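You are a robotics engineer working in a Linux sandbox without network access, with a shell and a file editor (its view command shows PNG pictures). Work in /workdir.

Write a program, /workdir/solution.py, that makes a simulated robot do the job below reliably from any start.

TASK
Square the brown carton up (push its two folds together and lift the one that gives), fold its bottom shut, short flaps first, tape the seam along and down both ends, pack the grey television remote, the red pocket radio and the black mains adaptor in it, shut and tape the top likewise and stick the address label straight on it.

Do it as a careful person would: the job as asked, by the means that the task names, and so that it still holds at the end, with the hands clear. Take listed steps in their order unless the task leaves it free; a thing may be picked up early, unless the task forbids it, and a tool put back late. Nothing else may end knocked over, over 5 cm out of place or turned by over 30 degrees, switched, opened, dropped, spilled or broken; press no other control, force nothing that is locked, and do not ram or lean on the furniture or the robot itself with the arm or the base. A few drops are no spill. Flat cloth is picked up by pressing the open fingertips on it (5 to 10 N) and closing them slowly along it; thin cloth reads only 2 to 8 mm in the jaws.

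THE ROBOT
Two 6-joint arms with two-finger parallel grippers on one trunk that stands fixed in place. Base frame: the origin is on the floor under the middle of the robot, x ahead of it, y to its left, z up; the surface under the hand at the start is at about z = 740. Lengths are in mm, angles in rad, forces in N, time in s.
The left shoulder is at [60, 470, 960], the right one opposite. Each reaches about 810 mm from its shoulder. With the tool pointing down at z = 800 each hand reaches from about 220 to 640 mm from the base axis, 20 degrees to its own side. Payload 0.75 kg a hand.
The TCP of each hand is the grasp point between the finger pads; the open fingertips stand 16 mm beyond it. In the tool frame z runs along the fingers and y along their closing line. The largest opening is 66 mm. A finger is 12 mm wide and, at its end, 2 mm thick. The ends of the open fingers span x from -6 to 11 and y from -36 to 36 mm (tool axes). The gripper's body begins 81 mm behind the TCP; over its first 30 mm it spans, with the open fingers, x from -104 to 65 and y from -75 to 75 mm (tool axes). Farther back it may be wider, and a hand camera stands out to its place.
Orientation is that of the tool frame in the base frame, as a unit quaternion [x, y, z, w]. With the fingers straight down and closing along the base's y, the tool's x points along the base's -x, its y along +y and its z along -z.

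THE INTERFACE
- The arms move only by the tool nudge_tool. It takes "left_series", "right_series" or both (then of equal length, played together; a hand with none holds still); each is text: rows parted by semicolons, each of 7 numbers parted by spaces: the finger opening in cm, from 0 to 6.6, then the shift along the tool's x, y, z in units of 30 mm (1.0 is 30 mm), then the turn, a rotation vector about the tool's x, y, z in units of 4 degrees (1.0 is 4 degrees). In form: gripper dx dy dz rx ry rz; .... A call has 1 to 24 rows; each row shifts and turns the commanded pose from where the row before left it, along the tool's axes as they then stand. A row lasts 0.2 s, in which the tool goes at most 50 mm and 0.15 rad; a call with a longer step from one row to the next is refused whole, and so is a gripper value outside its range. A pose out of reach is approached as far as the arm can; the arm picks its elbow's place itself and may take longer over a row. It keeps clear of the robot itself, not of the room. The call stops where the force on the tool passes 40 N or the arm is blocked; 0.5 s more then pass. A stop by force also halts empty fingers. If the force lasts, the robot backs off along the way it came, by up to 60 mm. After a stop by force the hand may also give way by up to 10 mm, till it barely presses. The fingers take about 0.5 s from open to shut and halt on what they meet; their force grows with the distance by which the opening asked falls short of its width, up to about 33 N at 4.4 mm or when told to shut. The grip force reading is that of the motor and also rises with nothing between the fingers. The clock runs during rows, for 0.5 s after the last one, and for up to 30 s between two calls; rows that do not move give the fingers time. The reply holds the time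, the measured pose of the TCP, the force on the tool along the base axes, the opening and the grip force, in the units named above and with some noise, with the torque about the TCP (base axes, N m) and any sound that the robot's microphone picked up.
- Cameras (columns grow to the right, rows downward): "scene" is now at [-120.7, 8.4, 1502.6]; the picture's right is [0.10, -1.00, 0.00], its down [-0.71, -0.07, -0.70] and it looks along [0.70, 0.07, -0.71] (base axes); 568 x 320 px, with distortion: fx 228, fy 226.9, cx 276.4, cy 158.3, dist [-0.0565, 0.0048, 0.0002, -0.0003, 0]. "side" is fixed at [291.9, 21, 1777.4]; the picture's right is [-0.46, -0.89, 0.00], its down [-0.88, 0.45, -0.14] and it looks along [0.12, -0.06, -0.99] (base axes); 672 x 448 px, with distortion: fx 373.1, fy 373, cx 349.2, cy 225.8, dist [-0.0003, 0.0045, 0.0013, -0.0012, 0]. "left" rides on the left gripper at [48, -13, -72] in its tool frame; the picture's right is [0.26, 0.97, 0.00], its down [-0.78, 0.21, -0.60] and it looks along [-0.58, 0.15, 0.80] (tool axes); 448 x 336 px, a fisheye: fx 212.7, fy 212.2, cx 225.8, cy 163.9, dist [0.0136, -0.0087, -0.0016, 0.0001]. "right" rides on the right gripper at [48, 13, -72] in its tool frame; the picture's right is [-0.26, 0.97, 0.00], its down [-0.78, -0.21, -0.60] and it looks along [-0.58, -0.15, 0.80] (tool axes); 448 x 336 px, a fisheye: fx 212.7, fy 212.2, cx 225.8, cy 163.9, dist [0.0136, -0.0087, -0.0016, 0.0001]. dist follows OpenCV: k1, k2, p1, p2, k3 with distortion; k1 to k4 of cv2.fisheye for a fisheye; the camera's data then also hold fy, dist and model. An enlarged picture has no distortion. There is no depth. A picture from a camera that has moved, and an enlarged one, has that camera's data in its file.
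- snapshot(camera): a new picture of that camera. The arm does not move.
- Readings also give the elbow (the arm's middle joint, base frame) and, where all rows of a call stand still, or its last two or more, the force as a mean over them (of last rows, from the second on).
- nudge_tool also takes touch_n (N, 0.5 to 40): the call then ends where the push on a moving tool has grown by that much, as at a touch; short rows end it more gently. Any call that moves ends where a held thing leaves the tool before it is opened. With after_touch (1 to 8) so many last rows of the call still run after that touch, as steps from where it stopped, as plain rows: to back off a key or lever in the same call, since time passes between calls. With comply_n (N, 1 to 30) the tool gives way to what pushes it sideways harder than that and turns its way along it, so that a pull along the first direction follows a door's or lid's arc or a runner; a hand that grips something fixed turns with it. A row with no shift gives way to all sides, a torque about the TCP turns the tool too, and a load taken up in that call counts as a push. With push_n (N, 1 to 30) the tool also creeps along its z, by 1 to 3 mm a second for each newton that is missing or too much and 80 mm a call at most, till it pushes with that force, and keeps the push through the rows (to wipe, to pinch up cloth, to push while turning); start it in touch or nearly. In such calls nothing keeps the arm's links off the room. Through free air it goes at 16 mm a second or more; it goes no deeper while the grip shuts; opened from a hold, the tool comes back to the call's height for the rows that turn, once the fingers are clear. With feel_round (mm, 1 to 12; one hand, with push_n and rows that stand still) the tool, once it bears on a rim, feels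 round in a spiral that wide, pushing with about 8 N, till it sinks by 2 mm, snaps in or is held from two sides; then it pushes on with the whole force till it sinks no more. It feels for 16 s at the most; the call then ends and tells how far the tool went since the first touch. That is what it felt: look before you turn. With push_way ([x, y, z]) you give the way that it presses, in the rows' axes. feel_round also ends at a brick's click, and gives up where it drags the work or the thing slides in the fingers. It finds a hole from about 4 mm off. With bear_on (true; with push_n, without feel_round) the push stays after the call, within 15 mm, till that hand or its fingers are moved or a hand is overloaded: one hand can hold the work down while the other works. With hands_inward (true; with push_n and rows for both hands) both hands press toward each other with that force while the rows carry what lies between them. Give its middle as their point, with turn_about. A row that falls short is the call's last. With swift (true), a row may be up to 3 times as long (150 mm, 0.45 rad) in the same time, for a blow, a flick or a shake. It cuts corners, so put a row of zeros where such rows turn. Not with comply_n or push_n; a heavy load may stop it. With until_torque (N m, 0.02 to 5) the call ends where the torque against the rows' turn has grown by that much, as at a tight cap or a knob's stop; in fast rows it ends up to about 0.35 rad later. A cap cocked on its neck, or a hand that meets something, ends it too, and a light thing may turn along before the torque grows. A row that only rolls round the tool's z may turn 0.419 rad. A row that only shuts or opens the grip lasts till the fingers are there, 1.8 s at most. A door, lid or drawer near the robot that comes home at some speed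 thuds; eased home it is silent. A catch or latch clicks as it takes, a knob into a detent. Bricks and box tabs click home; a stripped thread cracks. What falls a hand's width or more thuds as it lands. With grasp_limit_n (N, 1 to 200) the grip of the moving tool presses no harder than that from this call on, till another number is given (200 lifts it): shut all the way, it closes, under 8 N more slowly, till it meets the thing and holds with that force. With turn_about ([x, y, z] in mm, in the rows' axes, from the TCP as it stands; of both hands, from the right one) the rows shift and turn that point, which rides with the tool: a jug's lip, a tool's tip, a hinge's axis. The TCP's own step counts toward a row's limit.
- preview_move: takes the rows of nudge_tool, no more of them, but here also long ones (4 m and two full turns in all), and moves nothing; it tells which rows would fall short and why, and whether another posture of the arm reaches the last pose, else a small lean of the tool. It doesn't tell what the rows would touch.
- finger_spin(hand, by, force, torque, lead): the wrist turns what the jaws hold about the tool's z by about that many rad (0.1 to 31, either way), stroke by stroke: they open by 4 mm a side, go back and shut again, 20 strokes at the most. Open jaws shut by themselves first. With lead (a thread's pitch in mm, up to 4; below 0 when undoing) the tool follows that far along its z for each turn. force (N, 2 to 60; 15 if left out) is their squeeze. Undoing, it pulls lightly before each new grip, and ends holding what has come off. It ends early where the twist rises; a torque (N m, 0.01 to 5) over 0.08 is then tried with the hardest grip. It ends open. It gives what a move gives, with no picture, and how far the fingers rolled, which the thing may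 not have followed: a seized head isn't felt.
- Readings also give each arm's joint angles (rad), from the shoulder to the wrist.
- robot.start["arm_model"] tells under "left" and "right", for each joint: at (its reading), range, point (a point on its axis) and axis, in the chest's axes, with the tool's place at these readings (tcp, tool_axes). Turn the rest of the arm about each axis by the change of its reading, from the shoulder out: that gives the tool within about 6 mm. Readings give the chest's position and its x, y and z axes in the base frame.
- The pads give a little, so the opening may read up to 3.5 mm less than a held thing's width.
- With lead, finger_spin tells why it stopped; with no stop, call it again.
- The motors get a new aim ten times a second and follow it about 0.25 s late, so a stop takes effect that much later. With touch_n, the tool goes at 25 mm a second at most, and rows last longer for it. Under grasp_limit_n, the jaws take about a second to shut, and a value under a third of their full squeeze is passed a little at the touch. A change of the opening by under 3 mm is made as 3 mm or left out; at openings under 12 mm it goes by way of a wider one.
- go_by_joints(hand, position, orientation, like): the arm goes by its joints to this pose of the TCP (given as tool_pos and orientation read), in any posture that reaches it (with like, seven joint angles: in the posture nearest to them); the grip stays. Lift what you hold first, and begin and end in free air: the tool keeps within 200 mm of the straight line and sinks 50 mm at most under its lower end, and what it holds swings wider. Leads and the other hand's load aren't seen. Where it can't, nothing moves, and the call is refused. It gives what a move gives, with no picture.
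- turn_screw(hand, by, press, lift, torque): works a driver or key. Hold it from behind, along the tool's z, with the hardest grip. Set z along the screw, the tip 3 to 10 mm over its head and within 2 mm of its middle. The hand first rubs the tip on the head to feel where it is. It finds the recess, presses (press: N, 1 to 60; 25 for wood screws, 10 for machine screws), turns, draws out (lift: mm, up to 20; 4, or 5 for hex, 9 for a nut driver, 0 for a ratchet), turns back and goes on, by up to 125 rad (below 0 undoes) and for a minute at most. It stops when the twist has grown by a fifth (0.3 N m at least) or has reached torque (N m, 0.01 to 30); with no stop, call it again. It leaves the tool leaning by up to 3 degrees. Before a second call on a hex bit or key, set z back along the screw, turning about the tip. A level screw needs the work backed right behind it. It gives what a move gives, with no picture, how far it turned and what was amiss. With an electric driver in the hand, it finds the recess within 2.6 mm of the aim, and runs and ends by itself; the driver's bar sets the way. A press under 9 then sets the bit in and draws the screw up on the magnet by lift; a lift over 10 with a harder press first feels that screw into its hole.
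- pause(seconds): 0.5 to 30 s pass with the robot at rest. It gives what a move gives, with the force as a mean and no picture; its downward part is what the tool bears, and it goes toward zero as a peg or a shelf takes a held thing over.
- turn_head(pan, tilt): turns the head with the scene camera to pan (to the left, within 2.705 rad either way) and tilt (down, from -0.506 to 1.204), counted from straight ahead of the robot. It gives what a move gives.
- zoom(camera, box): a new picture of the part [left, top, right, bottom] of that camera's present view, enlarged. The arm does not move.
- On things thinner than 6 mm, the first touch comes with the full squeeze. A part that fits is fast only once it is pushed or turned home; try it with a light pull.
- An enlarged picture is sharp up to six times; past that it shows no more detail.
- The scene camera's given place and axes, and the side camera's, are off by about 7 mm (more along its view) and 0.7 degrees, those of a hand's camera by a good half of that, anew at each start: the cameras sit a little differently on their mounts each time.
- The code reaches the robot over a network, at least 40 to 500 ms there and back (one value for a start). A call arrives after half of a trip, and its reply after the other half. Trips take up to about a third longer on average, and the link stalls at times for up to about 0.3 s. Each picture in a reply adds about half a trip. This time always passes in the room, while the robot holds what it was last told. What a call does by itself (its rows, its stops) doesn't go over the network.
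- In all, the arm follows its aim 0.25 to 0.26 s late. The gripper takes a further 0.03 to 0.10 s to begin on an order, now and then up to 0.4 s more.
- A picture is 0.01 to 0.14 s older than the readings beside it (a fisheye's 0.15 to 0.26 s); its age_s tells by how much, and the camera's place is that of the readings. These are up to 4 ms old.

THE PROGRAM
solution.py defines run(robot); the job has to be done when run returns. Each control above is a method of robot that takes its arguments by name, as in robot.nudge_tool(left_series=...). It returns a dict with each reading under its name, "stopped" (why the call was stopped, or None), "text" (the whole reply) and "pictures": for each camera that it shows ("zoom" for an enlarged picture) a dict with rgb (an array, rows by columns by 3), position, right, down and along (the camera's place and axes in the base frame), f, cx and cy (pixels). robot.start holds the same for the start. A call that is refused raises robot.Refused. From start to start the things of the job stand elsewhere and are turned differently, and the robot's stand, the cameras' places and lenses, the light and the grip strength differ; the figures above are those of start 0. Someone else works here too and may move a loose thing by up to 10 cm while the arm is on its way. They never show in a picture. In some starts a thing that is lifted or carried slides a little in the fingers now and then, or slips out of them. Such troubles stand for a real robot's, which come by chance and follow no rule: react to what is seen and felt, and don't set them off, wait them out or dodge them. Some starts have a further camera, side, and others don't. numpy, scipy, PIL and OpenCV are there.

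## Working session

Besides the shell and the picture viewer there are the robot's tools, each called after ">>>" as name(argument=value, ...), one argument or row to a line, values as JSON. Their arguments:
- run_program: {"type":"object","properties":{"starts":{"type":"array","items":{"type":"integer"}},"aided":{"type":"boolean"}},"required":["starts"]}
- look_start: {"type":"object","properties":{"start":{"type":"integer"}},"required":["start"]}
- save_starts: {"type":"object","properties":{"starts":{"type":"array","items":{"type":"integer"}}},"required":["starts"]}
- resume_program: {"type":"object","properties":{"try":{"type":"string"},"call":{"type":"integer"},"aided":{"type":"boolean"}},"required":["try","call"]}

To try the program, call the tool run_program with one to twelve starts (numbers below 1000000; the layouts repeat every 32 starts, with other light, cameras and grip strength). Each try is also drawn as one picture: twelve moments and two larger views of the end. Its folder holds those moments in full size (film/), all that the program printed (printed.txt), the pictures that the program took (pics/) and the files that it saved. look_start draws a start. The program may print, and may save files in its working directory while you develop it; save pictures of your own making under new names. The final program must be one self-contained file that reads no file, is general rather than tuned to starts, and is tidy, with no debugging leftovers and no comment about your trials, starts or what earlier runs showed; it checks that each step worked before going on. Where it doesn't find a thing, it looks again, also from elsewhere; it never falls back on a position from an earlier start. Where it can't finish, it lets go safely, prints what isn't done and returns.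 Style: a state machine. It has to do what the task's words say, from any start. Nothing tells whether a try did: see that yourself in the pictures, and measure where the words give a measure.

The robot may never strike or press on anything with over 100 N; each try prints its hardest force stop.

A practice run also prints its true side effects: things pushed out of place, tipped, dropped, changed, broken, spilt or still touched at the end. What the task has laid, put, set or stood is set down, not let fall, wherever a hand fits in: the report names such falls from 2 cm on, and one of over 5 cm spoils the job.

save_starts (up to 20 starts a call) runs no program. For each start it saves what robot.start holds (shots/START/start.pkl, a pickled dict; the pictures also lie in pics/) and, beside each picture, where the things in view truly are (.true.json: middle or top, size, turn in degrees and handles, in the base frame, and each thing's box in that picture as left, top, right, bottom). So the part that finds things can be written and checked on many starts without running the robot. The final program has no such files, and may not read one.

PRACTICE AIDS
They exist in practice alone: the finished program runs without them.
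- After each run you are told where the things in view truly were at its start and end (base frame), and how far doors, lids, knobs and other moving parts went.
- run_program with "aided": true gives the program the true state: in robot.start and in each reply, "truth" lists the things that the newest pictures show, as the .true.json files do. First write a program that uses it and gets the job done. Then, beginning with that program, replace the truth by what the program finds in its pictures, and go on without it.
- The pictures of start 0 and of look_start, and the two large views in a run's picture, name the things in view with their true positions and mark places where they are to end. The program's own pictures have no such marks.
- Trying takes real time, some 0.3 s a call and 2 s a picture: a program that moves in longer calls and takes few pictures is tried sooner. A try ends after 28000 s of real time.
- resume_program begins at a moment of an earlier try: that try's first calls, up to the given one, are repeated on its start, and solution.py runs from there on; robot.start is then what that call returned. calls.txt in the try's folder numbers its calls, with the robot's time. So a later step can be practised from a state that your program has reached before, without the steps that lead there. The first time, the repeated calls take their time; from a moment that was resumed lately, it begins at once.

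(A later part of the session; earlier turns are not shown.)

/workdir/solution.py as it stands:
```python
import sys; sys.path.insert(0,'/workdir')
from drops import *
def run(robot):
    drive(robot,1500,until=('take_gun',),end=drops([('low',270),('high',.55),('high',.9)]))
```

```bash
cd /workdir && python3 build.py "3400,most=14" && wc -l solution.py && tail -20 solution.py && cat build.py
```

```text
2026 solution.py
            if abs(d.get('t',d['arms']['reply']['time_s'])-robot.start['time_s'])<2.5 and ('left_joint angles' not in robot.start or np.allclose(d['arms']['reply']['right_joint angles']+d['arms']['reply']['left_joint angles'],robot.start['right_joint angles']+robot.start['left_joint angles'],atol=.01)): break
        else: raise SystemExit('no state %s %s'%(robot.start['time_s'],list(robot.start)))
        S.log('resumed',f)
        j.arms.__dict__.update(d['arms']); j.__dict__.update(d['job']); j.eyes.__dict__.update(d['eyes']); j.put_back=j.return_gun; S.n=d['n']; S.truth=d['truth']; S.cams=d['cams']; S.t=j.arms.reply['time_s']
    if state: j.state=state
    NS['print']=lambda *a:S.log('  #%d >>'%S.n,*a)
    try:
        for _ in range(100):
            S.dump(); S.log('== %s call %d t %.0f'%(j.state,S.n,S.t))
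            if j.state=='done' or j.state in until: break
            was=j.state; j.step(); j.eyes.flush('after-'+was)
            if sum(v for k,v in j.setbacks.items() if k!='slides')>most: S.log('too many setbacks'); break
        if end: end(S,j)
    except Exception: S.log(''.join(l for l in traceback.format_exc().split('\n') if 'e_job' in l or not l.startswith(' '))[-500:])
    return S,j

_m=types.ModuleType('job'); sys.modules['job']=_m
for _c in Place,View,Views: _c.__module__='job'; setattr(_m,_c.__name__,_c)
def run(robot):
    drive(robot,3400,most=14)
"""Concatenates src/*.py into solution.py. With an argument, a logger is appended."""
import glob,sys
text=''.join(open(f).read() for f in sorted(glob.glob('/workdir/src/*.py')))
if len(sys.argv)>1:
    first=text[:text.index(open('/workdir/src/e_job.py').read()[:200])].count('\n'); last=text.count('\n')
    dev=open('/workdir/dev.py').read()
    dev=dev[dev.index('def f0'):]
    dev=dev.replace("if f.filename.endswith('job.py')]","if f.filename==play.__code__.co_filename and %d<f.lineno<=%d]"%(first,last)).replace("fr[-1].lineno) if fr","fr[-1].lineno-%d) if fr"%first)
    text+='\nimport os,re,sys,glob,pickle,threading,time,traceback,types,builtins\nNS=globals()\n'+dev+'''
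_m=types.ModuleType('job'); sys.modules['job']=_m
for _c in Place,View,Views: _c.__module__='job'; setattr(_m,_c.__name__,_c)
def run(robot):
    drive(robot,%s)
'''%sys.argv[1]
open('/workdir/solution.py','w').write(text)
```

>>> run_program(
  starts=[194,196,197,202,204,206,207,216,217,218,219,220],
)

```text
start 194: the program ran to its end; ended at 810 s after 447 calls; force stops 0; side effects: sent radio on the floor; picture: runs/089_start194/film.png
truly, at the start (base frame, mm): grey television remote middle [343.0, 180.0, 750.0], turned -81.0 degrees; brown carton inside top [383.0, -135.0, 818.0], turned -103.0 degrees; red pocket radio middle [372.0, 88.0, 754.0], turned 79.0 degrees; black mains adaptor middle [520.0, 129.0, 755.0], turned -57.0 degrees; address label middle [604.0, -33.0, 815.0], turned -86.0 degrees; brown carton left bottom flap middle [352.0, -92.0, 748.0], turned to 0.0 degrees (shut 90.0, open 0.0); brown carton front bottom flap middle [340.0, -126.0, 742.0], turned to 0.0 degrees (shut 90.0, open 0.0); brown carton back bottom flap middle [307.0, -272.0, 751.0], turned to 0.0 degrees (shut 90.0, open 0.0); brown carton left wall middle [430.0, -110.0, 748.0], turned to 2.0 degrees (shut 90.0, open 0.0); brown carton back wall middle [389.0, -290.0, 751.0], turned to 178.0 degrees (shut 90.0, open 0.0); white spinner cap middle [545.0, -214.0, 1378.0], turned -90.0 degrees; brown carton left top flap middle [508.0, -127.0, 748.0], turned to 0.0 degrees (shut 90.0, open 0.0); brown carton front top flap middle [504.0, -162.0, 742.0], turned to 0.0 degrees (shut 90.0, open 0.0); brown carton back top flap middle [471.0, -308.0, 751.0], turned to 0.0 degrees (shut 90.0, open 0.0); yellow run capacitor middle [545.0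, -286.0, 1380.0], turned -90.0 degrees; label feeder middle [630.0, -31.0, 777.0], turned -86.0 degrees
truly, at the end (base frame, mm): brown carton middle [354.0, -107.0, 787.0], turned -9.0 degrees; grey television remote middle [352.0, -150.0, 757.0], turned -99.0 degrees; brown carton inside top [342.0, -183.0, 748.0], turned -9.0 degrees; red pocket radio middle [390.0, 111.0, 14.0], turned -58.0 degrees; black mains adaptor middle [302.0, 18.0, 755.0], turned -89.0 degrees; address label middle [604.0, -33.0, 815.0], turned -86.0 degrees; red tape gun middle [411.0, -493.0, 769.0], turned 11.0 degrees; brown carton back top flap middle [331.0, -277.0, 867.0], turned to -27.3 degrees (shut 90.0, open 0.0); brown carton back wall middle [333.0, -260.0, 787.0], turned to 91.6 degrees (shut 90.0, open 0.0); brown carton right top flap middle [454.0, -201.0, 867.0], turned to 0.0 degrees (shut 90.0, open 0.0); brown carton left top flap middle [233.0, -166.0, 867.0], turned to 0.4 degrees (shut 90.0, open 0.0); mug middle [70.0, -810.0, 847.0], turned 110.0 degrees
truly, parts that move: brown carton left bottom flap turns from 90 (shut) to 0 (open) degrees: 0 at the start, 0 to 145.7 on the way, 89.9 at the end; brown carton front bottom flap turns from 90 (shut) to 0 (open) degrees: 0 at the start, 0 to 90.3 on the way, 90.2 at the end; brown carton back bottom flap turns from 90 (shut) to 0 (open) degrees: 0 at the start, -7.8 to 90.4 on the way, 90 at the end; brown carton left wall turns from 90 (shut) to 0 (open) degrees: 2 at the start, 2 to 134.9 on the way, 88.4 at the end; brown carton back wall turns from 90 (shut) to 0 (open) degrees: 178 at the start, 45.1 to 178 on the way, 91.6 at the end; brown carton left top flap turns from 90 (shut) to 0 (open)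 degrees: 0 at the start, 0 to 0.5 on the way, 0.4 at the end; brown carton front top flap turns from 90 (shut) to 0 (open) degrees: 0 at the start, -28.2 to 4.1 on the way, -12.8 at the end; brown carton back top flap turns from 90 (shut) to 0 (open) degrees: 0 at the start, -53.1 to 1.5 on the way, -27.3 at the end

start 196: the program ran to its end; ended at 717 s after 420 calls; force stops 0; side effects: sent radio on the floor; picture: runs/089_start196/film.png
truly, at the start (base frame, mm): grey television remote middle [452.0, 122.0, 750.0], turned -91.0 degrees; brown carton inside top [446.0, -154.0, 818.0], turned -83.0 degrees; red pocket radio middle [473.0, 46.0, 754.0], turned -102.0 degrees; black mains adaptor middle [596.0, 50.0, 755.0], turned -72.0 degrees; address label middle [661.0, -89.0, 815.0], turned -89.0 degrees; brown carton front bottom flap middle [402.0, -160.0, 742.0], turned to 0.0 degrees (shut 90.0, open 0.0); brown carton left bottom flap middle [401.0, -125.0, 748.0], turned to 0.0 degrees (shut 90.0, open 0.0); brown carton back bottom flap middle [421.0, -309.0, 751.0], turned to 0.0 degrees (shut 90.0, open 0.0); brown carton left wall middle [480.0, -114.0, 748.0], turned to 2.0 degrees (shut 90.0, open 0.0); brown carton back wall middle [504.0, -298.0, 751.0], turned to 178.0 degrees (shut 90.0, open 0.0); brown carton right bottom flap middle [429.0, -343.0, 744.0], turned to -0.0 degrees (shut 90.0, open 0.0); brown carton right wall middle [509.0, -333.0, 744.0], turned to 2.0 degrees (shut 90.0, open 0.0); brown carton left top flap middle [560.0, -104.0, 748.0], turned to 0.0 degrees (shut 90.0, open 0.0); brown carton front top flap middle [568.0, -139.0, 742.0], turned to 0.0 degrees (shut 90.0, open 0.0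); brown carton back top flap middle [587.0, -287.0, 751.0], turned to 0.0 degrees (shut 90.0, open 0.0); red tape gun middle [494.0, -484.0, 769.0], turned 8.0 degrees
truly, at the end (base frame, mm): brown carton middle [417.0, -110.0, 787.0], turned -9.0 degrees; grey television remote middle [452.0, 121.0, 750.0], turned -91.0 degrees; brown carton inside top [404.0, -185.0, 748.0], turned -9.0 degrees; red pocket radio middle [401.0, 132.0, 14.0], turned -75.0 degrees; black mains adaptor middle [352.0, 24.0, 755.0], turned -82.0 degrees; address label middle [661.0, -89.0, 815.0], turned -89.0 degrees; brown carton back top flap middle [392.0, -280.0, 867.0], turned to -28.4 degrees (shut 90.0, open 0.0); red tape gun middle [507.0, -475.0, 769.0], turned 8.0 degrees; brown carton back wall middle [395.0, -262.0, 787.0], turned to 91.3 degrees (shut 90.0, open 0.0); brown carton left top flap middle [296.0, -168.0, 867.0], turned to -0.0 degrees (shut 90.0, open 0.0); mug middle [170.0, -860.0, 847.0], turned 110.0 degrees; brown carton right top flap middle [516.0, -204.0, 867.0], turned to 0.0 degrees (shut 90.0, open 0.0)
truly, parts that move: brown carton front bottom flap turns from 90 (shut) to 0 (open) degrees: 0 at the start, 0 to 90.4 on the way, 90.3 at the end; brown carton left bottom flap turns from 90 (shut) to 0 (open) degrees: 0 at the start, -0.5 to 149.8 on the way, 90 at the end; brown carton back bottom flap turns from 90 (shut) to 0 (open) degrees: 0 at the start, -7.7 to 90.4 on the way, 90.1 at the end; brown carton left wall turns from 90 (shut) to 0 (open) degrees: 2 at the start, 2 to 135 on the way, 88.7 at the end; brown carton back wall turns from 90 (shut) to 0 (open) degrees: 178 at the start, 45 to 178 on the way, 91.3 at the end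; brown carton right bottom flap turns from 90 (shut) to 0 (open) degrees: -0 at the start, -0 to 149.8 on the way, 90 at the end; brown carton right wall turns from 90 (shut) to 0 (open) degrees: 2 at the start, 2 to 135 on the way, 88.7 at the end; brown carton left top flap turns from 90 (shut) to 0 (open) degrees: 0 at the start, 0 to 0 on the way, -0 at the end

start 197: the program ran to its end; ended at 1272 s after 608 calls; force stops 0; side effects: none; picture: runs/089_start197/film.png
truly, at the start (base frame, mm): brown carton middle [451.0, -193.0, 742.0], turned -102.0 degrees; grey television remote middle [375.0, 76.0, 750.0], turned -89.0 degrees; brown carton inside top [412.0, -184.0, 818.0], turned -102.0 degrees; red pocket radio middle [346.0, -6.0, 754.0], turned 73.0 degrees; black mains adaptor middle [569.0, 23.0, 755.0], turned -122.0 degrees; address label middle [627.0, -134.0, 815.0], turned -89.0 degrees; brown carton front bottom flap middle [369.0, -175.0, 742.0], turned to 0.0 degrees (shut 90.0, open 0.0); brown carton left bottom flap middle [380.0, -141.0, 748.0], turned to 0.0 degrees (shut 90.0, open 0.0); brown carton back bottom flap middle [337.0, -321.0, 751.0], turned to 0.0 degrees (shut 90.0, open 0.0); brown carton left wall middle [459.0, -158.0, 748.0], turned to 2.0 degrees (shut 90.0, open 0.0); brown carton back wall middle [419.0, -339.0, 751.0], turned to 178.0 degrees (shut 90.0, open 0.0); brown carton right bottom flap middle [333.0, -356.0, 744.0], turned to -0.0 degrees (shut 90.0, open 0.0); brown carton left top flap middle [537.0, -175.0, 748.0], turned to 0.0 degrees (shut 90.0, open 0.0); brown carton front top flap middle [533.0, -211.0, 742.0], turned to 0.0 degrees (shut 90.0, open 0.0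); brown carton back top flap middle [501.0, -357.0, 751.0], turned to 0.0 degrees (shut 90.0, open 0.0); label feeder middle [653.0, -133.0, 777.0], turned -89.0 degrees
truly, at the end (base frame, mm): brown carton middle [376.0, -102.0, 788.0], turned -6.0 degrees; grey television remote middle [373.0, -140.0, 757.0], turned -95.0 degrees; brown carton inside top [367.0, -178.0, 748.0], turned -6.0 degrees; red pocket radio middle [376.0, -184.0, 789.0], turned -7.0 degrees; black mains adaptor middle [364.0, -202.0, 760.0], turned -97.0 degrees; address label middle [370.0, -153.0, 835.0], turned -97.0 degrees; red tape gun middle [449.0, -521.0, 769.0], turned 4.0 degrees; brown carton back top flap middle [364.0, -217.0, 833.0], turned to 90.0 degrees (shut 90.0, open 0.0); brown carton back wall middle [360.0, -255.0, 787.0], turned to 90.4 degrees (shut 90.0, open 0.0); brown carton left top flap middle [295.0, -170.0, 829.0], turned to 90.0 degrees (shut 90.0, open 0.0); brown carton right top flap middle [441.0, -186.0, 829.0], turned to 90.0 degrees (shut 90.0, open 0.0)
truly, parts that move: brown carton front bottom flap turns from 90 (shut) to 0 (open) degrees: 0 at the start, 0 to 90.2 on the way, 89.9 at the end; brown carton left bottom flap turns from 90 (shut) to 0 (open) degrees: 0 at the start, 0 to 151.4 on the way, 89.7 at the end; brown carton back bottom flap turns from 90 (shut) to 0 (open) degrees: 0 at the start, -6.7 to 90.5 on the way, 89.9 at the end; brown carton left wall turns from 90 (shut) to 0 (open) degrees: 2 at the start, 2 to 135 on the way, 89.6 at the end; brown carton back wall turns from 90 (shut) to 0 (open) degrees: 178 at the start, 45 to 178 on the way, 90.4 at the end; brown carton right bottom flap turns from 90 (shut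) to 0 (open) degrees: -0 at the start, -0.6 to 148.7 on the way, 89.7 at the end; brown carton left top flap turns from 90 (shut) to 0 (open) degrees: 0 at the start, -1.4 to 143.6 on the way, 90 at the end; brown carton front top flap turns from 90 (shut) to 0 (open) degrees: 0 at the start, -27 to 90.3 on the way, 90.3 at the end

start 202: the program ran to its end; ended at 1500 s after 851 calls; force stops 0; side effects: none; picture: runs/089_start202/film.png
truly, at the start (base frame, mm): brown carton middle [476.0, -233.0, 742.0], turned -68.0 degrees; grey television remote middle [456.0, 78.0, 750.0], turned -86.0 degrees; brown carton inside top [439.0, -248.0, 818.0], turned -68.0 degrees; red pocket radio middle [383.0, -16.0, 754.0], turned -91.0 degrees; black mains adaptor middle [601.0, 52.0, 755.0], turned -84.0 degrees; address label middle [659.0, -134.0, 815.0], turned -90.0 degrees; brown carton left bottom flap middle [389.0, -231.0, 748.0], turned to 0.0 degrees (shut 90.0, open 0.0); brown carton front bottom flap middle [398.0, -265.0, 742.0], turned to 0.0 degrees (shut 90.0, open 0.0); brown carton left wall middle [463.0, -201.0, 748.0], turned to 2.0 degrees (shut 90.0, open 0.0); brown carton back bottom flap middle [454.0, -404.0, 751.0], turned to 0.0 degrees (shut 90.0, open 0.0); brown carton right bottom flap middle [471.0, -435.0, 744.0], turned to -0.0 degrees (shut 90.0, open 0.0); brown carton back wall middle [532.0, -373.0, 751.0], turned to 178.0 degrees (shut 90.0, open 0.0); brown carton left top flap middle [537.0, -171.0, 748.0], turned to 0.0 degrees (shut 90.0, open 0.0); brown carton front top flap middle [554.0, -202.0, 742.0], turned to 0.0 degrees (shut 90.0, open 0.0); brown carton right wall middle [545.0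, -405.0, 744.0], turned to 2.0 degrees (shut 90.0, open 0.0); brown carton back top flap middle [610.0, -341.0, 751.0], turned to 0.0 degrees (shut 90.0, open 0.0)
truly, at the end (base frame, mm): brown carton middle [406.0, -99.0, 787.0], turned -4.0 degrees; grey television remote middle [406.0, -136.0, 757.0], turned -94.0 degrees; brown carton inside top [401.0, -175.0, 748.0], turned -4.0 degrees; red pocket radio middle [404.0, -184.0, 789.0], turned 172.0 degrees; black mains adaptor middle [394.0, -199.0, 760.0], turned -97.0 degrees; address label middle [403.0, -154.0, 835.0], turned -96.0 degrees; red tape gun middle [516.0, -578.0, 769.0], turned 2.0 degrees; brown carton back top flap middle [392.0, -214.0, 833.0], turned to 90.1 degrees (shut 90.0, open 0.0); brown carton back wall middle [390.0, -252.0, 787.0], turned to 88.0 degrees (shut 90.0, open 0.0); brown carton left top flap middle [324.0, -171.0, 829.0], turned to 90.0 degrees (shut 90.0, open 0.0)
truly, parts that move: brown carton left bottom flap turns from 90 (shut) to 0 (open) degrees: 0 at the start, 0 to 149.8 on the way, 89.7 at the end; brown carton front bottom flap turns from 90 (shut) to 0 (open) degrees: 0 at the start, 0 to 90.3 on the way, 90 at the end; brown carton left wall turns from 90 (shut) to 0 (open) degrees: 2 at the start, 2 to 135 on the way, 92 at the end; brown carton back bottom flap turns from 90 (shut) to 0 (open) degrees: 0 at the start, -6 to 90.3 on the way, 90 at the end; brown carton right bottom flap turns from 90 (shut) to 0 (open) degrees: -0 at the start, -0.5 to 160.5 on the way, 89.7 at the end; brown carton back wall turns from 90 (shut) to 0 (open) degrees: 178 at the start, 45 to 178 on the way, 88 at the end; brown carton left top flap turns from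 90 (shut) to 0 (open) degrees: 0 at the start, -2.9 to 143.5 on the way, 90 at the end; brown carton front top flap turns from 90 (shut) to 0 (open) degrees: 0 at the start, -32.7 to 90.3 on the way, 90.3 at the end

start 204: the program ran to its end; ended at 2086 s after 1055 calls; force stops 6, the hardest at 40 N; side effects: none; picture: runs/089_start204/film.png
truly, at the start (base frame, mm): brown carton middle [466.0, -95.0, 742.0], turned -84.0 degrees; grey television remote middle [357.0, 114.0, 750.0], turned -92.0 degrees; brown carton inside top [426.0, -99.0, 818.0], turned -84.0 degrees; red pocket radio middle [337.0, 37.0, 754.0], turned -86.0 degrees; black mains adaptor middle [541.0, 74.0, 755.0], turned -116.0 degrees; address label middle [625.0, -92.0, 815.0], turned -83.0 degrees; brown carton back bottom flap middle [398.0, -253.0, 751.0], turned to 0.0 degrees (shut 90.0, open 0.0); brown carton right bottom flap middle [406.0, -287.0, 744.0], turned to -0.0 degrees (shut 90.0, open 0.0); brown carton back wall middle [482.0, -244.0, 751.0], turned to 178.0 degrees (shut 90.0, open 0.0); brown carton front bottom flap middle [382.0, -104.0, 742.0], turned to 0.0 degrees (shut 90.0, open 0.0); brown carton left bottom flap middle [382.0, -68.0, 748.0], turned to 0.0 degrees (shut 90.0, open 0.0); brown carton back top flap middle [565.0, -235.0, 751.0], turned to 0.0 degrees (shut 90.0, open 0.0); brown carton left wall middle [462.0, -60.0, 748.0], turned to 2.0 degrees (shut 90.0, open 0.0); brown carton front top flap middle [549.0, -86.0, 742.0], turned to 0.0 degrees (shut 90.0, open 0.0); brown carton left top flap middle [541.0, -51.0, 748.0], turned to 0.0 degrees (shut 90.0, open 0.0); red tape gun middle [445.0, -516.0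, 769.0], turned 10.0 degrees
truly, at the end (base frame, mm): brown carton middle [376.0, -93.0, 787.0], turned -6.0 degrees; grey television remote middle [374.0, -131.0, 757.0], turned -94.0 degrees; brown carton inside top [368.0, -169.0, 748.0], turned -6.0 degrees; red pocket radio middle [375.0, -180.0, 789.0], turned 173.0 degrees; black mains adaptor middle [365.0, -194.0, 760.0], turned -96.0 degrees; address label middle [625.0, -92.0, 815.0], turned -83.0 degrees; red tape gun middle [487.0, -363.0, 789.0], turned -41.0 degrees; brown carton back wall middle [361.0, -246.0, 787.0], turned to 90.7 degrees (shut 90.0, open 0.0); brown carton back top flap middle [365.0, -208.0, 833.0], turned to 90.1 degrees (shut 90.0, open 0.0); brown carton right top flap middle [442.0, -177.0, 829.0], turned to 90.0 degrees (shut 90.0, open 0.0); brown carton left top flap middle [295.0, -161.0, 829.0], turned to 90.0 degrees (shut 90.0, open 0.0)
truly, parts that move: brown carton back bottom flap turns from 90 (shut) to 0 (open) degrees: 0 at the start, -7 to 90.5 on the way, 90 at the end; brown carton right bottom flap turns from 90 (shut) to 0 (open) degrees: -0 at the start, -0 to 149.5 on the way, 89.7 at the end; brown carton back wall turns from 90 (shut) to 0 (open) degrees: 178 at the start, 45 to 178 on the way, 90.7 at the end; brown carton front bottom flap turns from 90 (shut) to 0 (open) degrees: 0 at the start, 0 to 90.5 on the way, 90 at the end; brown carton left bottom flap turns from 90 (shut) to 0 (open) degrees: 0 at the start, -0.1 to 151.2 on the way, 89.7 at the end; brown carton back top flap turns from 90 (shut) to 0 (open) degrees: 0 at the start, -53.6 to 90.3 on the way, 90.1 at the end; brown carton left wall turns from 90 (shut) to 0 (open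) degrees: 2 at the start, 2 to 135 on the way, 89.3 at the end; brown carton front top flap turns from 90 (shut) to 0 (open) degrees: 0 at the start, -31 to 90.3 on the way, 90.3 at the end

start 206: the program ran to its end; ended at 1040 s after 584 calls; force stops 1, the hardest at 40 N; side effects: none; picture: runs/089_start206/film.png
truly, at the start (base frame, mm): brown carton middle [433.0, -113.0, 742.0], turned -84.0 degrees; grey television remote middle [407.0, 176.0, 750.0], turned -90.0 degrees; brown carton inside top [393.0, -117.0, 818.0], turned -84.0 degrees; red pocket radio middle [334.0, 85.0, 754.0], turned -76.0 degrees; black mains adaptor middle [574.0, 146.0, 755.0], turned -93.0 degrees; address label middle [610.0, -37.0, 815.0], turned -98.0 degrees; brown carton left bottom flap middle [350.0, -86.0, 748.0], turned to 0.0 degrees (shut 90.0, open 0.0); brown carton front bottom flap middle [349.0, -121.0, 742.0], turned to 0.0 degrees (shut 90.0, open 0.0); brown carton left wall middle [429.0, -78.0, 748.0], turned to 2.0 degrees (shut 90.0, open 0.0); brown carton back bottom flap middle [364.0, -271.0, 751.0], turned to 0.0 degrees (shut 90.0, open 0.0); brown carton back wall middle [448.0, -262.0, 751.0], turned to 178.0 degrees (shut 90.0, open 0.0); brown carton right bottom flap middle [372.0, -305.0, 744.0], turned to -0.0 degrees (shut 90.0, open 0.0); brown carton left top flap middle [509.0, -70.0, 748.0], turned to 0.0 degrees (shut 90.0, open 0.0); brown carton front top flap middle [516.0, -105.0, 742.0], turned to 0.0 degrees (shut 90.0, open 0.0); brown carton back top flap middle [531.0, -254.0, 751.0], turned to 0.0 degrees (shut 90.0, open 0.0); label feeder middle [635.0, -40.0, 777.0], turned -98.0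 degrees
truly, at the end (base frame, mm): brown carton middle [369.0, -95.0, 787.0], turned -10.0 degrees; grey television remote middle [364.0, -134.0, 757.0], turned -99.0 degrees; brown carton inside top [356.0, -170.0, 748.0], turned -10.0 degrees; red pocket radio middle [365.0, -184.0, 789.0], turned 170.0 degrees; black mains adaptor middle [352.0, -196.0, 760.0], turned -99.0 degrees; address label middle [366.0, -148.0, 835.0], turned -101.0 degrees; red tape gun middle [460.0, -435.0, 769.0], turned 7.0 degrees; brown carton back top flap middle [353.0, -209.0, 833.0], turned to 90.2 degrees (shut 90.0, open 0.0); brown carton back wall middle [347.0, -247.0, 787.0], turned to 91.6 degrees (shut 90.0, open 0.0); mug middle [120.0, -810.0, 847.0], turned 110.0 degrees; brown carton right top flap middle [430.0, -184.0, 829.0], turned to 90.0 degrees (shut 90.0, open 0.0)
truly, parts that move: brown carton left bottom flap turns from 90 (shut) to 0 (open) degrees: 0 at the start, 0 to 151.4 on the way, 89.7 at the end; brown carton front bottom flap turns from 90 (shut) to 0 (open) degrees: 0 at the start, 0 to 90.4 on the way, 90 at the end; brown carton left wall turns from 90 (shut) to 0 (open) degrees: 2 at the start, 2 to 135 on the way, 88.4 at the end; brown carton back bottom flap turns from 90 (shut) to 0 (open) degrees: 0 at the start, -6.9 to 90.5 on the way, 90 at the end; brown carton back wall turns from 90 (shut) to 0 (open) degrees: 178 at the start, 45 to 178 on the way, 91.6 at the end; brown carton right bottom flap turns from 90 (shut) to 0 (open) degrees: -0 at the start, -0 to 152.1 on the way, 89.7 at the end; brown carton left top flap turns from 90 (shut) to 0 (open) degrees: 0 at the start, -1.4 to 143.6 on the way, 90 at the end; brown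 carton front top flap turns from 90 (shut) to 0 (open) degrees: 0 at the start, -30.6 to 90.3 on the way, 90.3 at the end

start 207: the program ran to its end; ended at 1218 s after 691 calls; force stops 1, the hardest at 40 N; side effects: none; picture: runs/089_start207/film.png
truly, at the start (base frame, mm): brown carton middle [439.0, -160.0, 742.0], turned -81.0 degrees; grey television remote middle [422.0, 112.0, 750.0], turned -86.0 degrees; brown carton inside top [400.0, -166.0, 818.0], turned -81.0 degrees; red pocket radio middle [425.0, 38.0, 754.0], turned -86.0 degrees; black mains adaptor middle [583.0, 98.0, 755.0], turned -69.0 degrees; address label middle [641.0, -92.0, 815.0], turned -87.0 degrees; brown carton back bottom flap middle [379.0, -320.0, 751.0], turned to 0.0 degrees (shut 90.0, open 0.0); brown carton back wall middle [462.0, -308.0, 751.0], turned to 178.0 degrees (shut 90.0, open 0.0); brown carton right bottom flap middle [388.0, -355.0, 744.0], turned to -0.0 degrees (shut 90.0, open 0.0); brown carton back top flap middle [545.0, -295.0, 751.0], turned to 0.0 degrees (shut 90.0, open 0.0); brown carton front bottom flap middle [356.0, -172.0, 742.0], turned to 0.0 degrees (shut 90.0, open 0.0); brown carton left bottom flap middle [355.0, -137.0, 748.0], turned to 0.0 degrees (shut 90.0, open 0.0); brown carton left wall middle [434.0, -125.0, 748.0], turned to 2.0 degrees (shut 90.0, open 0.0); red tape gun middle [444.0, -504.0, 769.0], turned 17.0 degrees; brown carton front top flap middle [522.0, -147.0, 742.0], turned to 0.0 degrees (shut 90.0, open 0.0); brown carton left top flap middle [513.0, -113.0, 748.0], turned to 0.0 degrees (shut 90.0, open 0.0)
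truly, at the end (base frame, mm): brown carton middle [386.0, -92.0, 787.0], turned -10.0 degrees; grey television remote middle [381.0, -132.0, 757.0], turned -98.0 degrees; brown carton inside top [373.0, -167.0, 748.0], turned -10.0 degrees; red pocket radio middle [363.0, -175.0, 789.0], turned 173.0 degrees; black mains adaptor middle [373.0, -194.0, 760.0], turned -99.0 degrees; address label middle [394.0, -134.0, 835.0], turned -93.0 degrees; red tape gun middle [454.0, -493.0, 769.0], turned 16.0 degrees; brown carton back wall middle [362.0, -243.0, 787.0], turned to 90.8 degrees (shut 90.0, open 0.0); brown carton back top flap middle [369.0, -206.0, 833.0], turned to 90.1 degrees (shut 90.0, open 0.0); mug middle [120.0, -860.0, 847.0], turned 110.0 degrees
truly, parts that move: brown carton back bottom flap turns from 90 (shut) to 0 (open) degrees: 0 at the start, -4.3 to 90.4 on the way, 89.9 at the end; brown carton back wall turns from 90 (shut) to 0 (open) degrees: 178 at the start, 45 to 178 on the way, 90.8 at the end; brown carton right bottom flap turns from 90 (shut) to 0 (open) degrees: -0 at the start, -0 to 151.9 on the way, 89.7 at the end; brown carton back top flap turns from 90 (shut) to 0 (open) degrees: 0 at the start, -54.2 to 90.3 on the way, 90.1 at the end; brown carton front bottom flap turns from 90 (shut) to 0 (open) degrees: 0 at the start, 0 to 90.4 on the way, 90 at the end; brown carton left bottom flap turns from 90 (shut) to 0 (open) degrees: 0 at the start, -0.1 to 149.3 on the way, 89.7 at the end; brown carton left wall turns from 90 (shut) to 0 (open) degrees: 2 at the start, 2 to 135 on the way, 89.2 at the end; brown carton front top flap turns from 90 (shut) to 0 (open) degrees: 0 at the start, -30.5 to 90.3 on the way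, 90.3 at the end

start 216: the program ran to its end; ended at 752 s after 420 calls; force stops 0; side effects: sent radio on the floor; picture: runs/089_start216/film.png
truly, at the start (base frame, mm): brown carton middle [482.0, -154.0, 742.0], turned -107.0 degrees; grey television remote middle [438.0, 138.0, 750.0], turned -83.0 degrees; brown carton inside top [444.0, -142.0, 818.0], turned -107.0 degrees; red pocket radio middle [470.0, 31.0, 754.0], turned -96.0 degrees; black mains adaptor middle [625.0, 65.0, 755.0], turned -74.0 degrees; address label middle [656.0, -87.0, 815.0], turned -81.0 degrees; brown carton left bottom flap middle [416.0, -97.0, 748.0], turned to 0.0 degrees (shut 90.0, open 0.0); brown carton back bottom flap middle [358.0, -272.0, 751.0], turned to 0.0 degrees (shut 90.0, open 0.0); brown carton right bottom flap middle [352.0, -307.0, 744.0], turned to -0.0 degrees (shut 90.0, open 0.0); brown carton front bottom flap middle [402.0, -129.0, 742.0], turned to 0.0 degrees (shut 90.0, open 0.0); brown carton back wall middle [438.0, -297.0, 751.0], turned to 178.0 degrees (shut 90.0, open 0.0); brown carton left wall middle [492.0, -120.0, 748.0], turned to 2.0 degrees (shut 90.0, open 0.0); brown carton back top flap middle [519.0, -321.0, 751.0], turned to 0.0 degrees (shut 90.0, open 0.0); brown carton front top flap middle [562.0, -178.0, 742.0], turned to 0.0 degrees (shut 90.0, open 0.0); brown carton left top flap middle [569.0, -143.0, 748.0], turned to 0.0 degrees (shut 90.0, open 0.0); white spinner cap middle [645.0, -264.0, 1378.0], turned -90.0 degrees
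truly, at the end (base frame, mm): brown carton middle [418.0, -109.0, 787.0], turned -9.0 degrees; grey television remote middle [436.0, 143.0, 750.0], turned -83.0 degrees; brown carton inside top [406.0, -185.0, 748.0], turned -9.0 degrees; red pocket radio middle [514.0, 61.0, 14.0], turned -170.0 degrees; black mains adaptor middle [370.0, 13.0, 755.0], turned -81.0 degrees; address label middle [656.0, -87.0, 815.0], turned -81.0 degrees; brown carton back top flap middle [394.0, -279.0, 867.0], turned to -28.0 degrees (shut 90.0, open 0.0); red tape gun middle [512.0, -505.0, 769.0], turned 7.0 degrees; brown carton back wall middle [397.0, -261.0, 787.0], turned to 91.1 degrees (shut 90.0, open 0.0); brown carton left top flap middle [297.0, -168.0, 867.0], turned to 0.0 degrees (shut 90.0, open 0.0); mug middle [170.0, -860.0, 847.0], turned 110.0 degrees; brown carton right top flap middle [518.0, -202.0, 867.0], turned to 0.0 degrees (shut 90.0, open 0.0)
truly, parts that move: brown carton left bottom flap turns from 90 (shut) to 0 (open) degrees: 0 at the start, -0.6 to 153.8 on the way, 91.7 at the end; brown carton back bottom flap turns from 90 (shut) to 0 (open) degrees: 0 at the start, -7.7 to 90.6 on the way, 90.2 at the end; brown carton right bottom flap turns from 90 (shut) to 0 (open) degrees: -0 at the start, -0 to 150.3 on the way, 91 at the end; brown carton front bottom flap turns from 90 (shut) to 0 (open) degrees: 0 at the start, 0 to 90.5 on the way, 90.4 at the end; brown carton back wall turns from 90 (shut) to 0 (open) degrees: 178 at the start, 45 to 178 on the way, 91.1 at the end; brown carton left wall turns from 90 (shut) to 0 (open) degrees: 2 at the start, 2 to 135 on the way, 88.9 at the end; brown carton back top flap turns from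 90 (shut) to 0 (open) degrees: 0 at the start, -54.2 to 2.3 on the way, -28 at the end; brown carton front top flap turns from 90 (shut) to 0 (open) degrees: 0 at the start, -36.1 to 3 on the way, -17 at the end

start 217: the program ran to its end; ended at 1526 s after 859 calls; force stops 0; side effects: none; picture: runs/089_start217/film.png
truly, at the start (base frame, mm): brown carton middle [445.0, -180.0, 742.0], turned -104.0 degrees; grey television remote middle [367.0, 118.0, 750.0], turned -88.0 degrees; brown carton inside top [407.0, -170.0, 818.0], turned -104.0 degrees; red pocket radio middle [407.0, 29.0, 754.0], turned -85.0 degrees; black mains adaptor middle [547.0, 107.0, 755.0], turned -103.0 degrees; address label middle [622.0, -89.0, 815.0], turned -83.0 degrees; brown carton front bottom flap middle [364.0, -159.0, 742.0], turned to 0.0 degrees (shut 90.0, open 0.0); brown carton left bottom flap middle [376.0, -126.0, 748.0], turned to 0.0 degrees (shut 90.0, open 0.0); brown carton left wall middle [454.0, -145.0, 748.0], turned to 2.0 degrees (shut 90.0, open 0.0); brown carton back bottom flap middle [327.0, -304.0, 751.0], turned to 0.0 degrees (shut 90.0, open 0.0); brown carton back wall middle [408.0, -325.0, 751.0], turned to 178.0 degrees (shut 90.0, open 0.0); brown carton right bottom flap middle [322.0, -339.0, 744.0], turned to -0.0 degrees (shut 90.0, open 0.0); brown carton left top flap middle [531.0, -165.0, 748.0], turned to 0.0 degrees (shut 90.0, open 0.0); brown carton front top flap middle [526.0, -200.0, 742.0], turned to 0.0 degrees (shut 90.0, open 0.0); brown carton back top flap middle [489.0, -345.0, 751.0], turned to 0.0 degrees (shut 90.0, open 0.0); label feeder middle [648.0, -86.0, 777.0], turned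 -83.0 degrees
truly, at the end (base frame, mm): brown carton middle [364.0, -101.0, 787.0], turned -9.0 degrees; grey television remote middle [358.0, -135.0, 757.0], turned -98.0 degrees; brown carton inside top [351.0, -177.0, 748.0], turned -9.0 degrees; red pocket radio middle [355.0, -187.0, 789.0], turned 170.0 degrees; black mains adaptor middle [346.0, -199.0, 760.0], turned -100.0 degrees; address label middle [354.0, -154.0, 835.0], turned -100.0 degrees; red tape gun middle [453.0, -531.0, 769.0], turned 23.0 degrees; brown carton back top flap middle [346.0, -215.0, 833.0], turned to 90.1 degrees (shut 90.0, open 0.0); brown carton back wall middle [339.0, -253.0, 787.0], turned to 90.5 degrees (shut 90.0, open 0.0); brown carton right top flap middle [424.0, -189.0, 829.0], turned to 90.0 degrees (shut 90.0, open 0.0)
truly, parts that move: brown carton front bottom flap turns from 90 (shut) to 0 (open) degrees: 0 at the start, 0 to 90.6 on the way, 90 at the end; brown carton left bottom flap turns from 90 (shut) to 0 (open) degrees: 0 at the start, 0 to 151.1 on the way, 89.7 at the end; brown carton left wall turns from 90 (shut) to 0 (open) degrees: 2 at the start, 2 to 135 on the way, 89.5 at the end; brown carton back bottom flap turns from 90 (shut) to 0 (open) degrees: 0 at the start, -7 to 90.6 on the way, 90 at the end; brown carton back wall turns from 90 (shut) to 0 (open) degrees: 178 at the start, 45 to 178 on the way, 90.5 at the end; brown carton right bottom flap turns from 90 (shut) to 0 (open) degrees: -0 at the start, -0 to 151.4 on the way, 89.7 at the end; brown carton left top flap turns from 90 (shut) to 0 (open) degrees: 0 at the start, -1.9 to 143.6 on the way, 90 at the end; brown carton front top flap turns from 90 (shut) to 0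 (open) degrees: 0 at the start, -29.7 to 90.3 on the way, 90.3 at the end

start 218: the program ran to its end; ended at 1770 s after 826 calls; force stops 0; side effects: none; picture: runs/089_start218/film.png
truly, at the start (base frame, mm): brown carton middle [459.0, -157.0, 742.0], turned -87.0 degrees; grey television remote middle [372.0, 134.0, 750.0], turned 102.0 degrees; brown carton inside top [419.0, -159.0, 818.0], turned -87.0 degrees; red pocket radio middle [396.0, 36.0, 754.0], turned -89.0 degrees; black mains adaptor middle [556.0, 48.0, 755.0], turned -99.0 degrees; address label middle [627.0, -91.0, 815.0], turned -84.0 degrees; brown carton back wall middle [465.0, -307.0, 751.0], turned to 178.0 degrees (shut 90.0, open 0.0); brown carton back bottom flap middle [382.0, -310.0, 751.0], turned to 0.0 degrees (shut 90.0, open 0.0); brown carton right bottom flap middle [387.0, -345.0, 744.0], turned to -0.0 degrees (shut 90.0, open 0.0); brown carton back top flap middle [549.0, -303.0, 751.0], turned to 0.0 degrees (shut 90.0, open 0.0); red tape gun middle [449.0, -491.0, 769.0], turned 18.0 degrees; brown carton front bottom flap middle [375.0, -161.0, 742.0], turned to 0.0 degrees (shut 90.0, open 0.0); brown carton front top flap middle [542.0, -153.0, 742.0], turned to 0.0 degrees (shut 90.0, open 0.0); brown carton left wall middle [457.0, -122.0, 748.0], turned to 2.0 degrees (shut 90.0, open 0.0); brown carton left bottom flap middle [377.0, -125.0, 748.0], turned to 0.0 degrees (shut 90.0, open 0.0); carton leaflet middle [735.0, -425.0, 873.0], turned -90.0 degrees
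truly, at the end (base frame, mm): brown carton middle [377.0, -99.0, 787.0], turned -8.0 degrees; grey television remote middle [373.0, -137.0, 757.0], turned 83.0 degrees; brown carton inside top [366.0, -175.0, 748.0], turned -8.0 degrees; red pocket radio middle [356.0, -180.0, 789.0], turned 173.0 degrees; black mains adaptor middle [365.0, -200.0, 760.0], turned -98.0 degrees; address label middle [369.0, -152.0, 835.0], turned -99.0 degrees; red tape gun middle [453.0, -487.0, 769.0], turned 19.0 degrees; brown carton back top flap middle [360.0, -213.0, 833.0], turned to 90.1 degrees (shut 90.0, open 0.0); brown carton back wall middle [354.0, -251.0, 787.0], turned to 89.7 degrees (shut 90.0, open 0.0); brown carton right top flap middle [438.0, -185.0, 829.0], turned to 90.0 degrees (shut 90.0, open 0.0)
truly, parts that move: brown carton back wall turns from 90 (shut) to 0 (open) degrees: 178 at the start, 45 to 178 on the way, 89.7 at the end; brown carton back bottom flap turns from 90 (shut) to 0 (open) degrees: 0 at the start, -7.3 to 90.3 on the way, 89.9 at the end; brown carton right bottom flap turns from 90 (shut) to 0 (open) degrees: -0 at the start, -0 to 147.2 on the way, 89.7 at the end; brown carton back top flap turns from 90 (shut) to 0 (open) degrees: 0 at the start, -54.1 to 90.3 on the way, 90.1 at the end; brown carton front bottom flap turns from 90 (shut) to 0 (open) degrees: 0 at the start, 0 to 90.3 on the way, 90 at the end; brown carton front top flap turns from 90 (shut) to 0 (open) degrees: 0 at the start, -30.2 to 90.3 on the way, 90.3 at the end; brown carton left wall turns from 90 (shut) to 0 (open) degrees: 2 at the start, 2 to 135 on the way, 90.3 at the end; brown carton left bottom flap turns from 90 (shut) to 0 (open) degrees: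 0 at the start, 0 to 148.4 on the way, 89.7 at the end

start 219: the program ran to its end; ended at 855 s after 515 calls; force stops 0; side effects: none; picture: runs/089_start219/film.png
truly, at the start (base frame, mm): brown carton middle [425.0, -130.0, 742.0], turned -90.0 degrees; grey television remote middle [361.0, 150.0, 750.0], turned 105.0 degrees; brown carton inside top [385.0, -130.0, 818.0], turned -90.0 degrees; red pocket radio middle [366.0, 32.0, 754.0], turned 83.0 degrees; black mains adaptor middle [527.0, 80.0, 755.0], turned -95.0 degrees; address label middle [618.0, -95.0, 815.0], turned -90.0 degrees; brown carton back bottom flap middle [341.0, -280.0, 751.0], turned to 0.0 degrees (shut 90.0, open 0.0); brown carton back wall middle [425.0, -280.0, 751.0], turned to 178.0 degrees (shut 90.0, open 0.0); brown carton front bottom flap middle [341.0, -130.0, 742.0], turned to 0.0 degrees (shut 90.0, open 0.0); brown carton left bottom flap middle [345.0, -95.0, 748.0], turned to 0.0 degrees (shut 90.0, open 0.0); brown carton left wall middle [425.0, -95.0, 748.0], turned to 2.0 degrees (shut 90.0, open 0.0); brown carton back top flap middle [509.0, -280.0, 751.0], turned to 0.0 degrees (shut 90.0, open 0.0); brown carton front top flap middle [509.0, -130.0, 742.0], turned to 0.0 degrees (shut 90.0, open 0.0); brown carton left top flap middle [505.0, -95.0, 748.0], turned to 0.0 degrees (shut 90.0, open 0.0); red tape gun middle [447.0, -501.0, 769.0], turned 12.0 degrees; label feeder middle [644.0, -95.0, 777.0], turned -90.0 degrees
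truly, at the end (base frame, mm): brown carton middle [373.0, -108.0, 787.0], turned -10.0 degrees; grey television remote middle [371.0, -145.0, 757.0], turned 81.0 degrees; brown carton inside top [360.0, -183.0, 748.0], turned -10.0 degrees; red pocket radio middle [329.0, -307.0, 754.0], turned 89.0 degrees; black mains adaptor middle [355.0, -211.0, 762.0], turned -100.0 degrees; address label middle [618.0, -95.0, 815.0], turned -90.0 degrees; brown carton back top flap middle [344.0, -277.0, 867.0], turned to -27.7 degrees (shut 90.0, open 0.0); red tape gun middle [454.0, -492.0, 769.0], turned 11.0 degrees; brown carton back wall middle [347.0, -259.0, 787.0], turned to 90.5 degrees (shut 90.0, open 0.0); brown carton right top flap middle [470.0, -203.0, 867.0], turned to 0.0 degrees (shut 90.0, open 0.0); brown carton left top flap middle [250.0, -164.0, 867.0], turned to 0.0 degrees (shut 90.0, open 0.0)
truly, parts that move: brown carton back bottom flap turns from 90 (shut) to 0 (open) degrees: 0 at the start, -7.3 to 90.3 on the way, 90 at the end; brown carton back wall turns from 90 (shut) to 0 (open) degrees: 178 at the start, 45 to 178 on the way, 90.5 at the end; brown carton front bottom flap turns from 90 (shut) to 0 (open) degrees: 0 at the start, 0 to 90.1 on the way, 90 at the end; brown carton left bottom flap turns from 90 (shut) to 0 (open) degrees: 0 at the start, 0 to 149.6 on the way, 89.7 at the end; brown carton left wall turns from 90 (shut) to 0 (open) degrees: 2 at the start, 2 to 135 on the way, 89.5 at the end; brown carton back top flap turns from 90 (shut) to 0 (open) degrees: 0 at the start, -54.1 to 1.2 on the way, -27.7 at the end; brown carton front top flap turns from 90 (shut) to 0 (open) degrees: 0 at the start, -33.6 to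 3.8 on the way, -15.7 at the end; brown carton left top flap turns from 90 (shut) to 0 (open) degrees: 0 at the start, 0 to 0 on the way, 0 at the end

start 220: the program ran to its end; ended at 1092 s after 597 calls; force stops 1, the hardest at 40 N; side effects: none; picture: runs/089_start220/film.png
truly, at the start (base frame, mm): brown carton middle [425.0, -130.0, 742.0], turned -90.0 degrees; grey television remote middle [390.0, 125.0, 750.0], turned -90.0 degrees; brown carton inside top [385.0, -130.0, 818.0], turned -90.0 degrees; red pocket radio middle [370.0, 42.0, 754.0], turned -90.0 degrees; black mains adaptor middle [545.0, 80.0, 755.0], turned -90.0 degrees; address label middle [629.0, -100.0, 815.0], turned -90.0 degrees; brown carton left bottom flap middle [345.0, -95.0, 748.0], turned to 0.0 degrees (shut 90.0, open 0.0); brown carton front bottom flap middle [341.0, -130.0, 742.0], turned to 0.0 degrees (shut 90.0, open 0.0); brown carton back bottom flap middle [341.0, -280.0, 751.0], turned to 0.0 degrees (shut 90.0, open 0.0); brown carton left wall middle [425.0, -95.0, 748.0], turned to 2.0 degrees (shut 90.0, open 0.0); brown carton back wall middle [425.0, -280.0, 751.0], turned to 178.0 degrees (shut 90.0, open 0.0); brown carton right bottom flap middle [345.0, -315.0, 744.0], turned to -0.0 degrees (shut 90.0, open 0.0); brown carton right wall middle [425.0, -315.0, 744.0], turned to 2.0 degrees (shut 90.0, open 0.0); brown carton left top flap middle [505.0, -95.0, 748.0], turned to 0.0 degrees (shut 90.0, open 0.0); brown carton front top flap middle [509.0, -130.0, 742.0], turned to 0.0 degrees (shut 90.0, open 0.0); brown carton back top flap middle [509.0, -280.0, 751.0], turned to 0.0 degrees (shut 90.0, open 0.0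)
truly, at the end (base frame, mm): brown carton middle [386.0, -117.0, 787.0], turned -7.0 degrees; grey television remote middle [385.0, -157.0, 757.0], turned -97.0 degrees; brown carton inside top [376.0, -193.0, 748.0], turned -7.0 degrees; red pocket radio middle [384.0, -214.0, 789.0], turned 172.0 degrees; black mains adaptor middle [372.0, -223.0, 760.0], turned -97.0 degrees; address label middle [379.0, -168.0, 835.0], turned -98.0 degrees; red tape gun middle [461.0, -504.0, 769.0], turned 11.0 degrees; brown carton back top flap middle [374.0, -232.0, 833.0], turned to 90.1 degrees (shut 90.0, open 0.0); brown carton back wall middle [369.0, -270.0, 787.0], turned to 91.2 degrees (shut 90.0, open 0.0); brown carton left top flap middle [304.0, -184.0, 829.0], turned to 90.0 degrees (shut 90.0, open 0.0); brown carton right top flap middle [450.0, -204.0, 829.0], turned to 90.0 degrees (shut 90.0, open 0.0)
truly, parts that move: brown carton left bottom flap turns from 90 (shut) to 0 (open) degrees: 0 at the start, -0.5 to 154.2 on the way, 89.7 at the end; brown carton front bottom flap turns from 90 (shut) to 0 (open) degrees: 0 at the start, 0 to 90.5 on the way, 90 at the end; brown carton back bottom flap turns from 90 (shut) to 0 (open) degrees: 0 at the start, -7.3 to 90.6 on the way, 90 at the end; brown carton left wall turns from 90 (shut) to 0 (open) degrees: 2 at the start, 2 to 135 on the way, 88.8 at the end; brown carton back wall turns from 90 (shut) to 0 (open) degrees: 178 at the start, 45 to 178 on the way, 91.2 at the end; brown carton right bottom flap turns from 90 (shut) to 0 (open) degrees: -0 at the start, -0 to 154.3 on the way, 89.7 at the end; brown carton right wall turns from 90 (shut) to 0 (open) degrees: 2 at the start, 2 to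 135 on the way, 88.8 at the end; brown carton left top flap turns from 90 (shut) to 0 (open) degrees: 0 at the start, 0 to 143.7 on the way, 90 at the end
```

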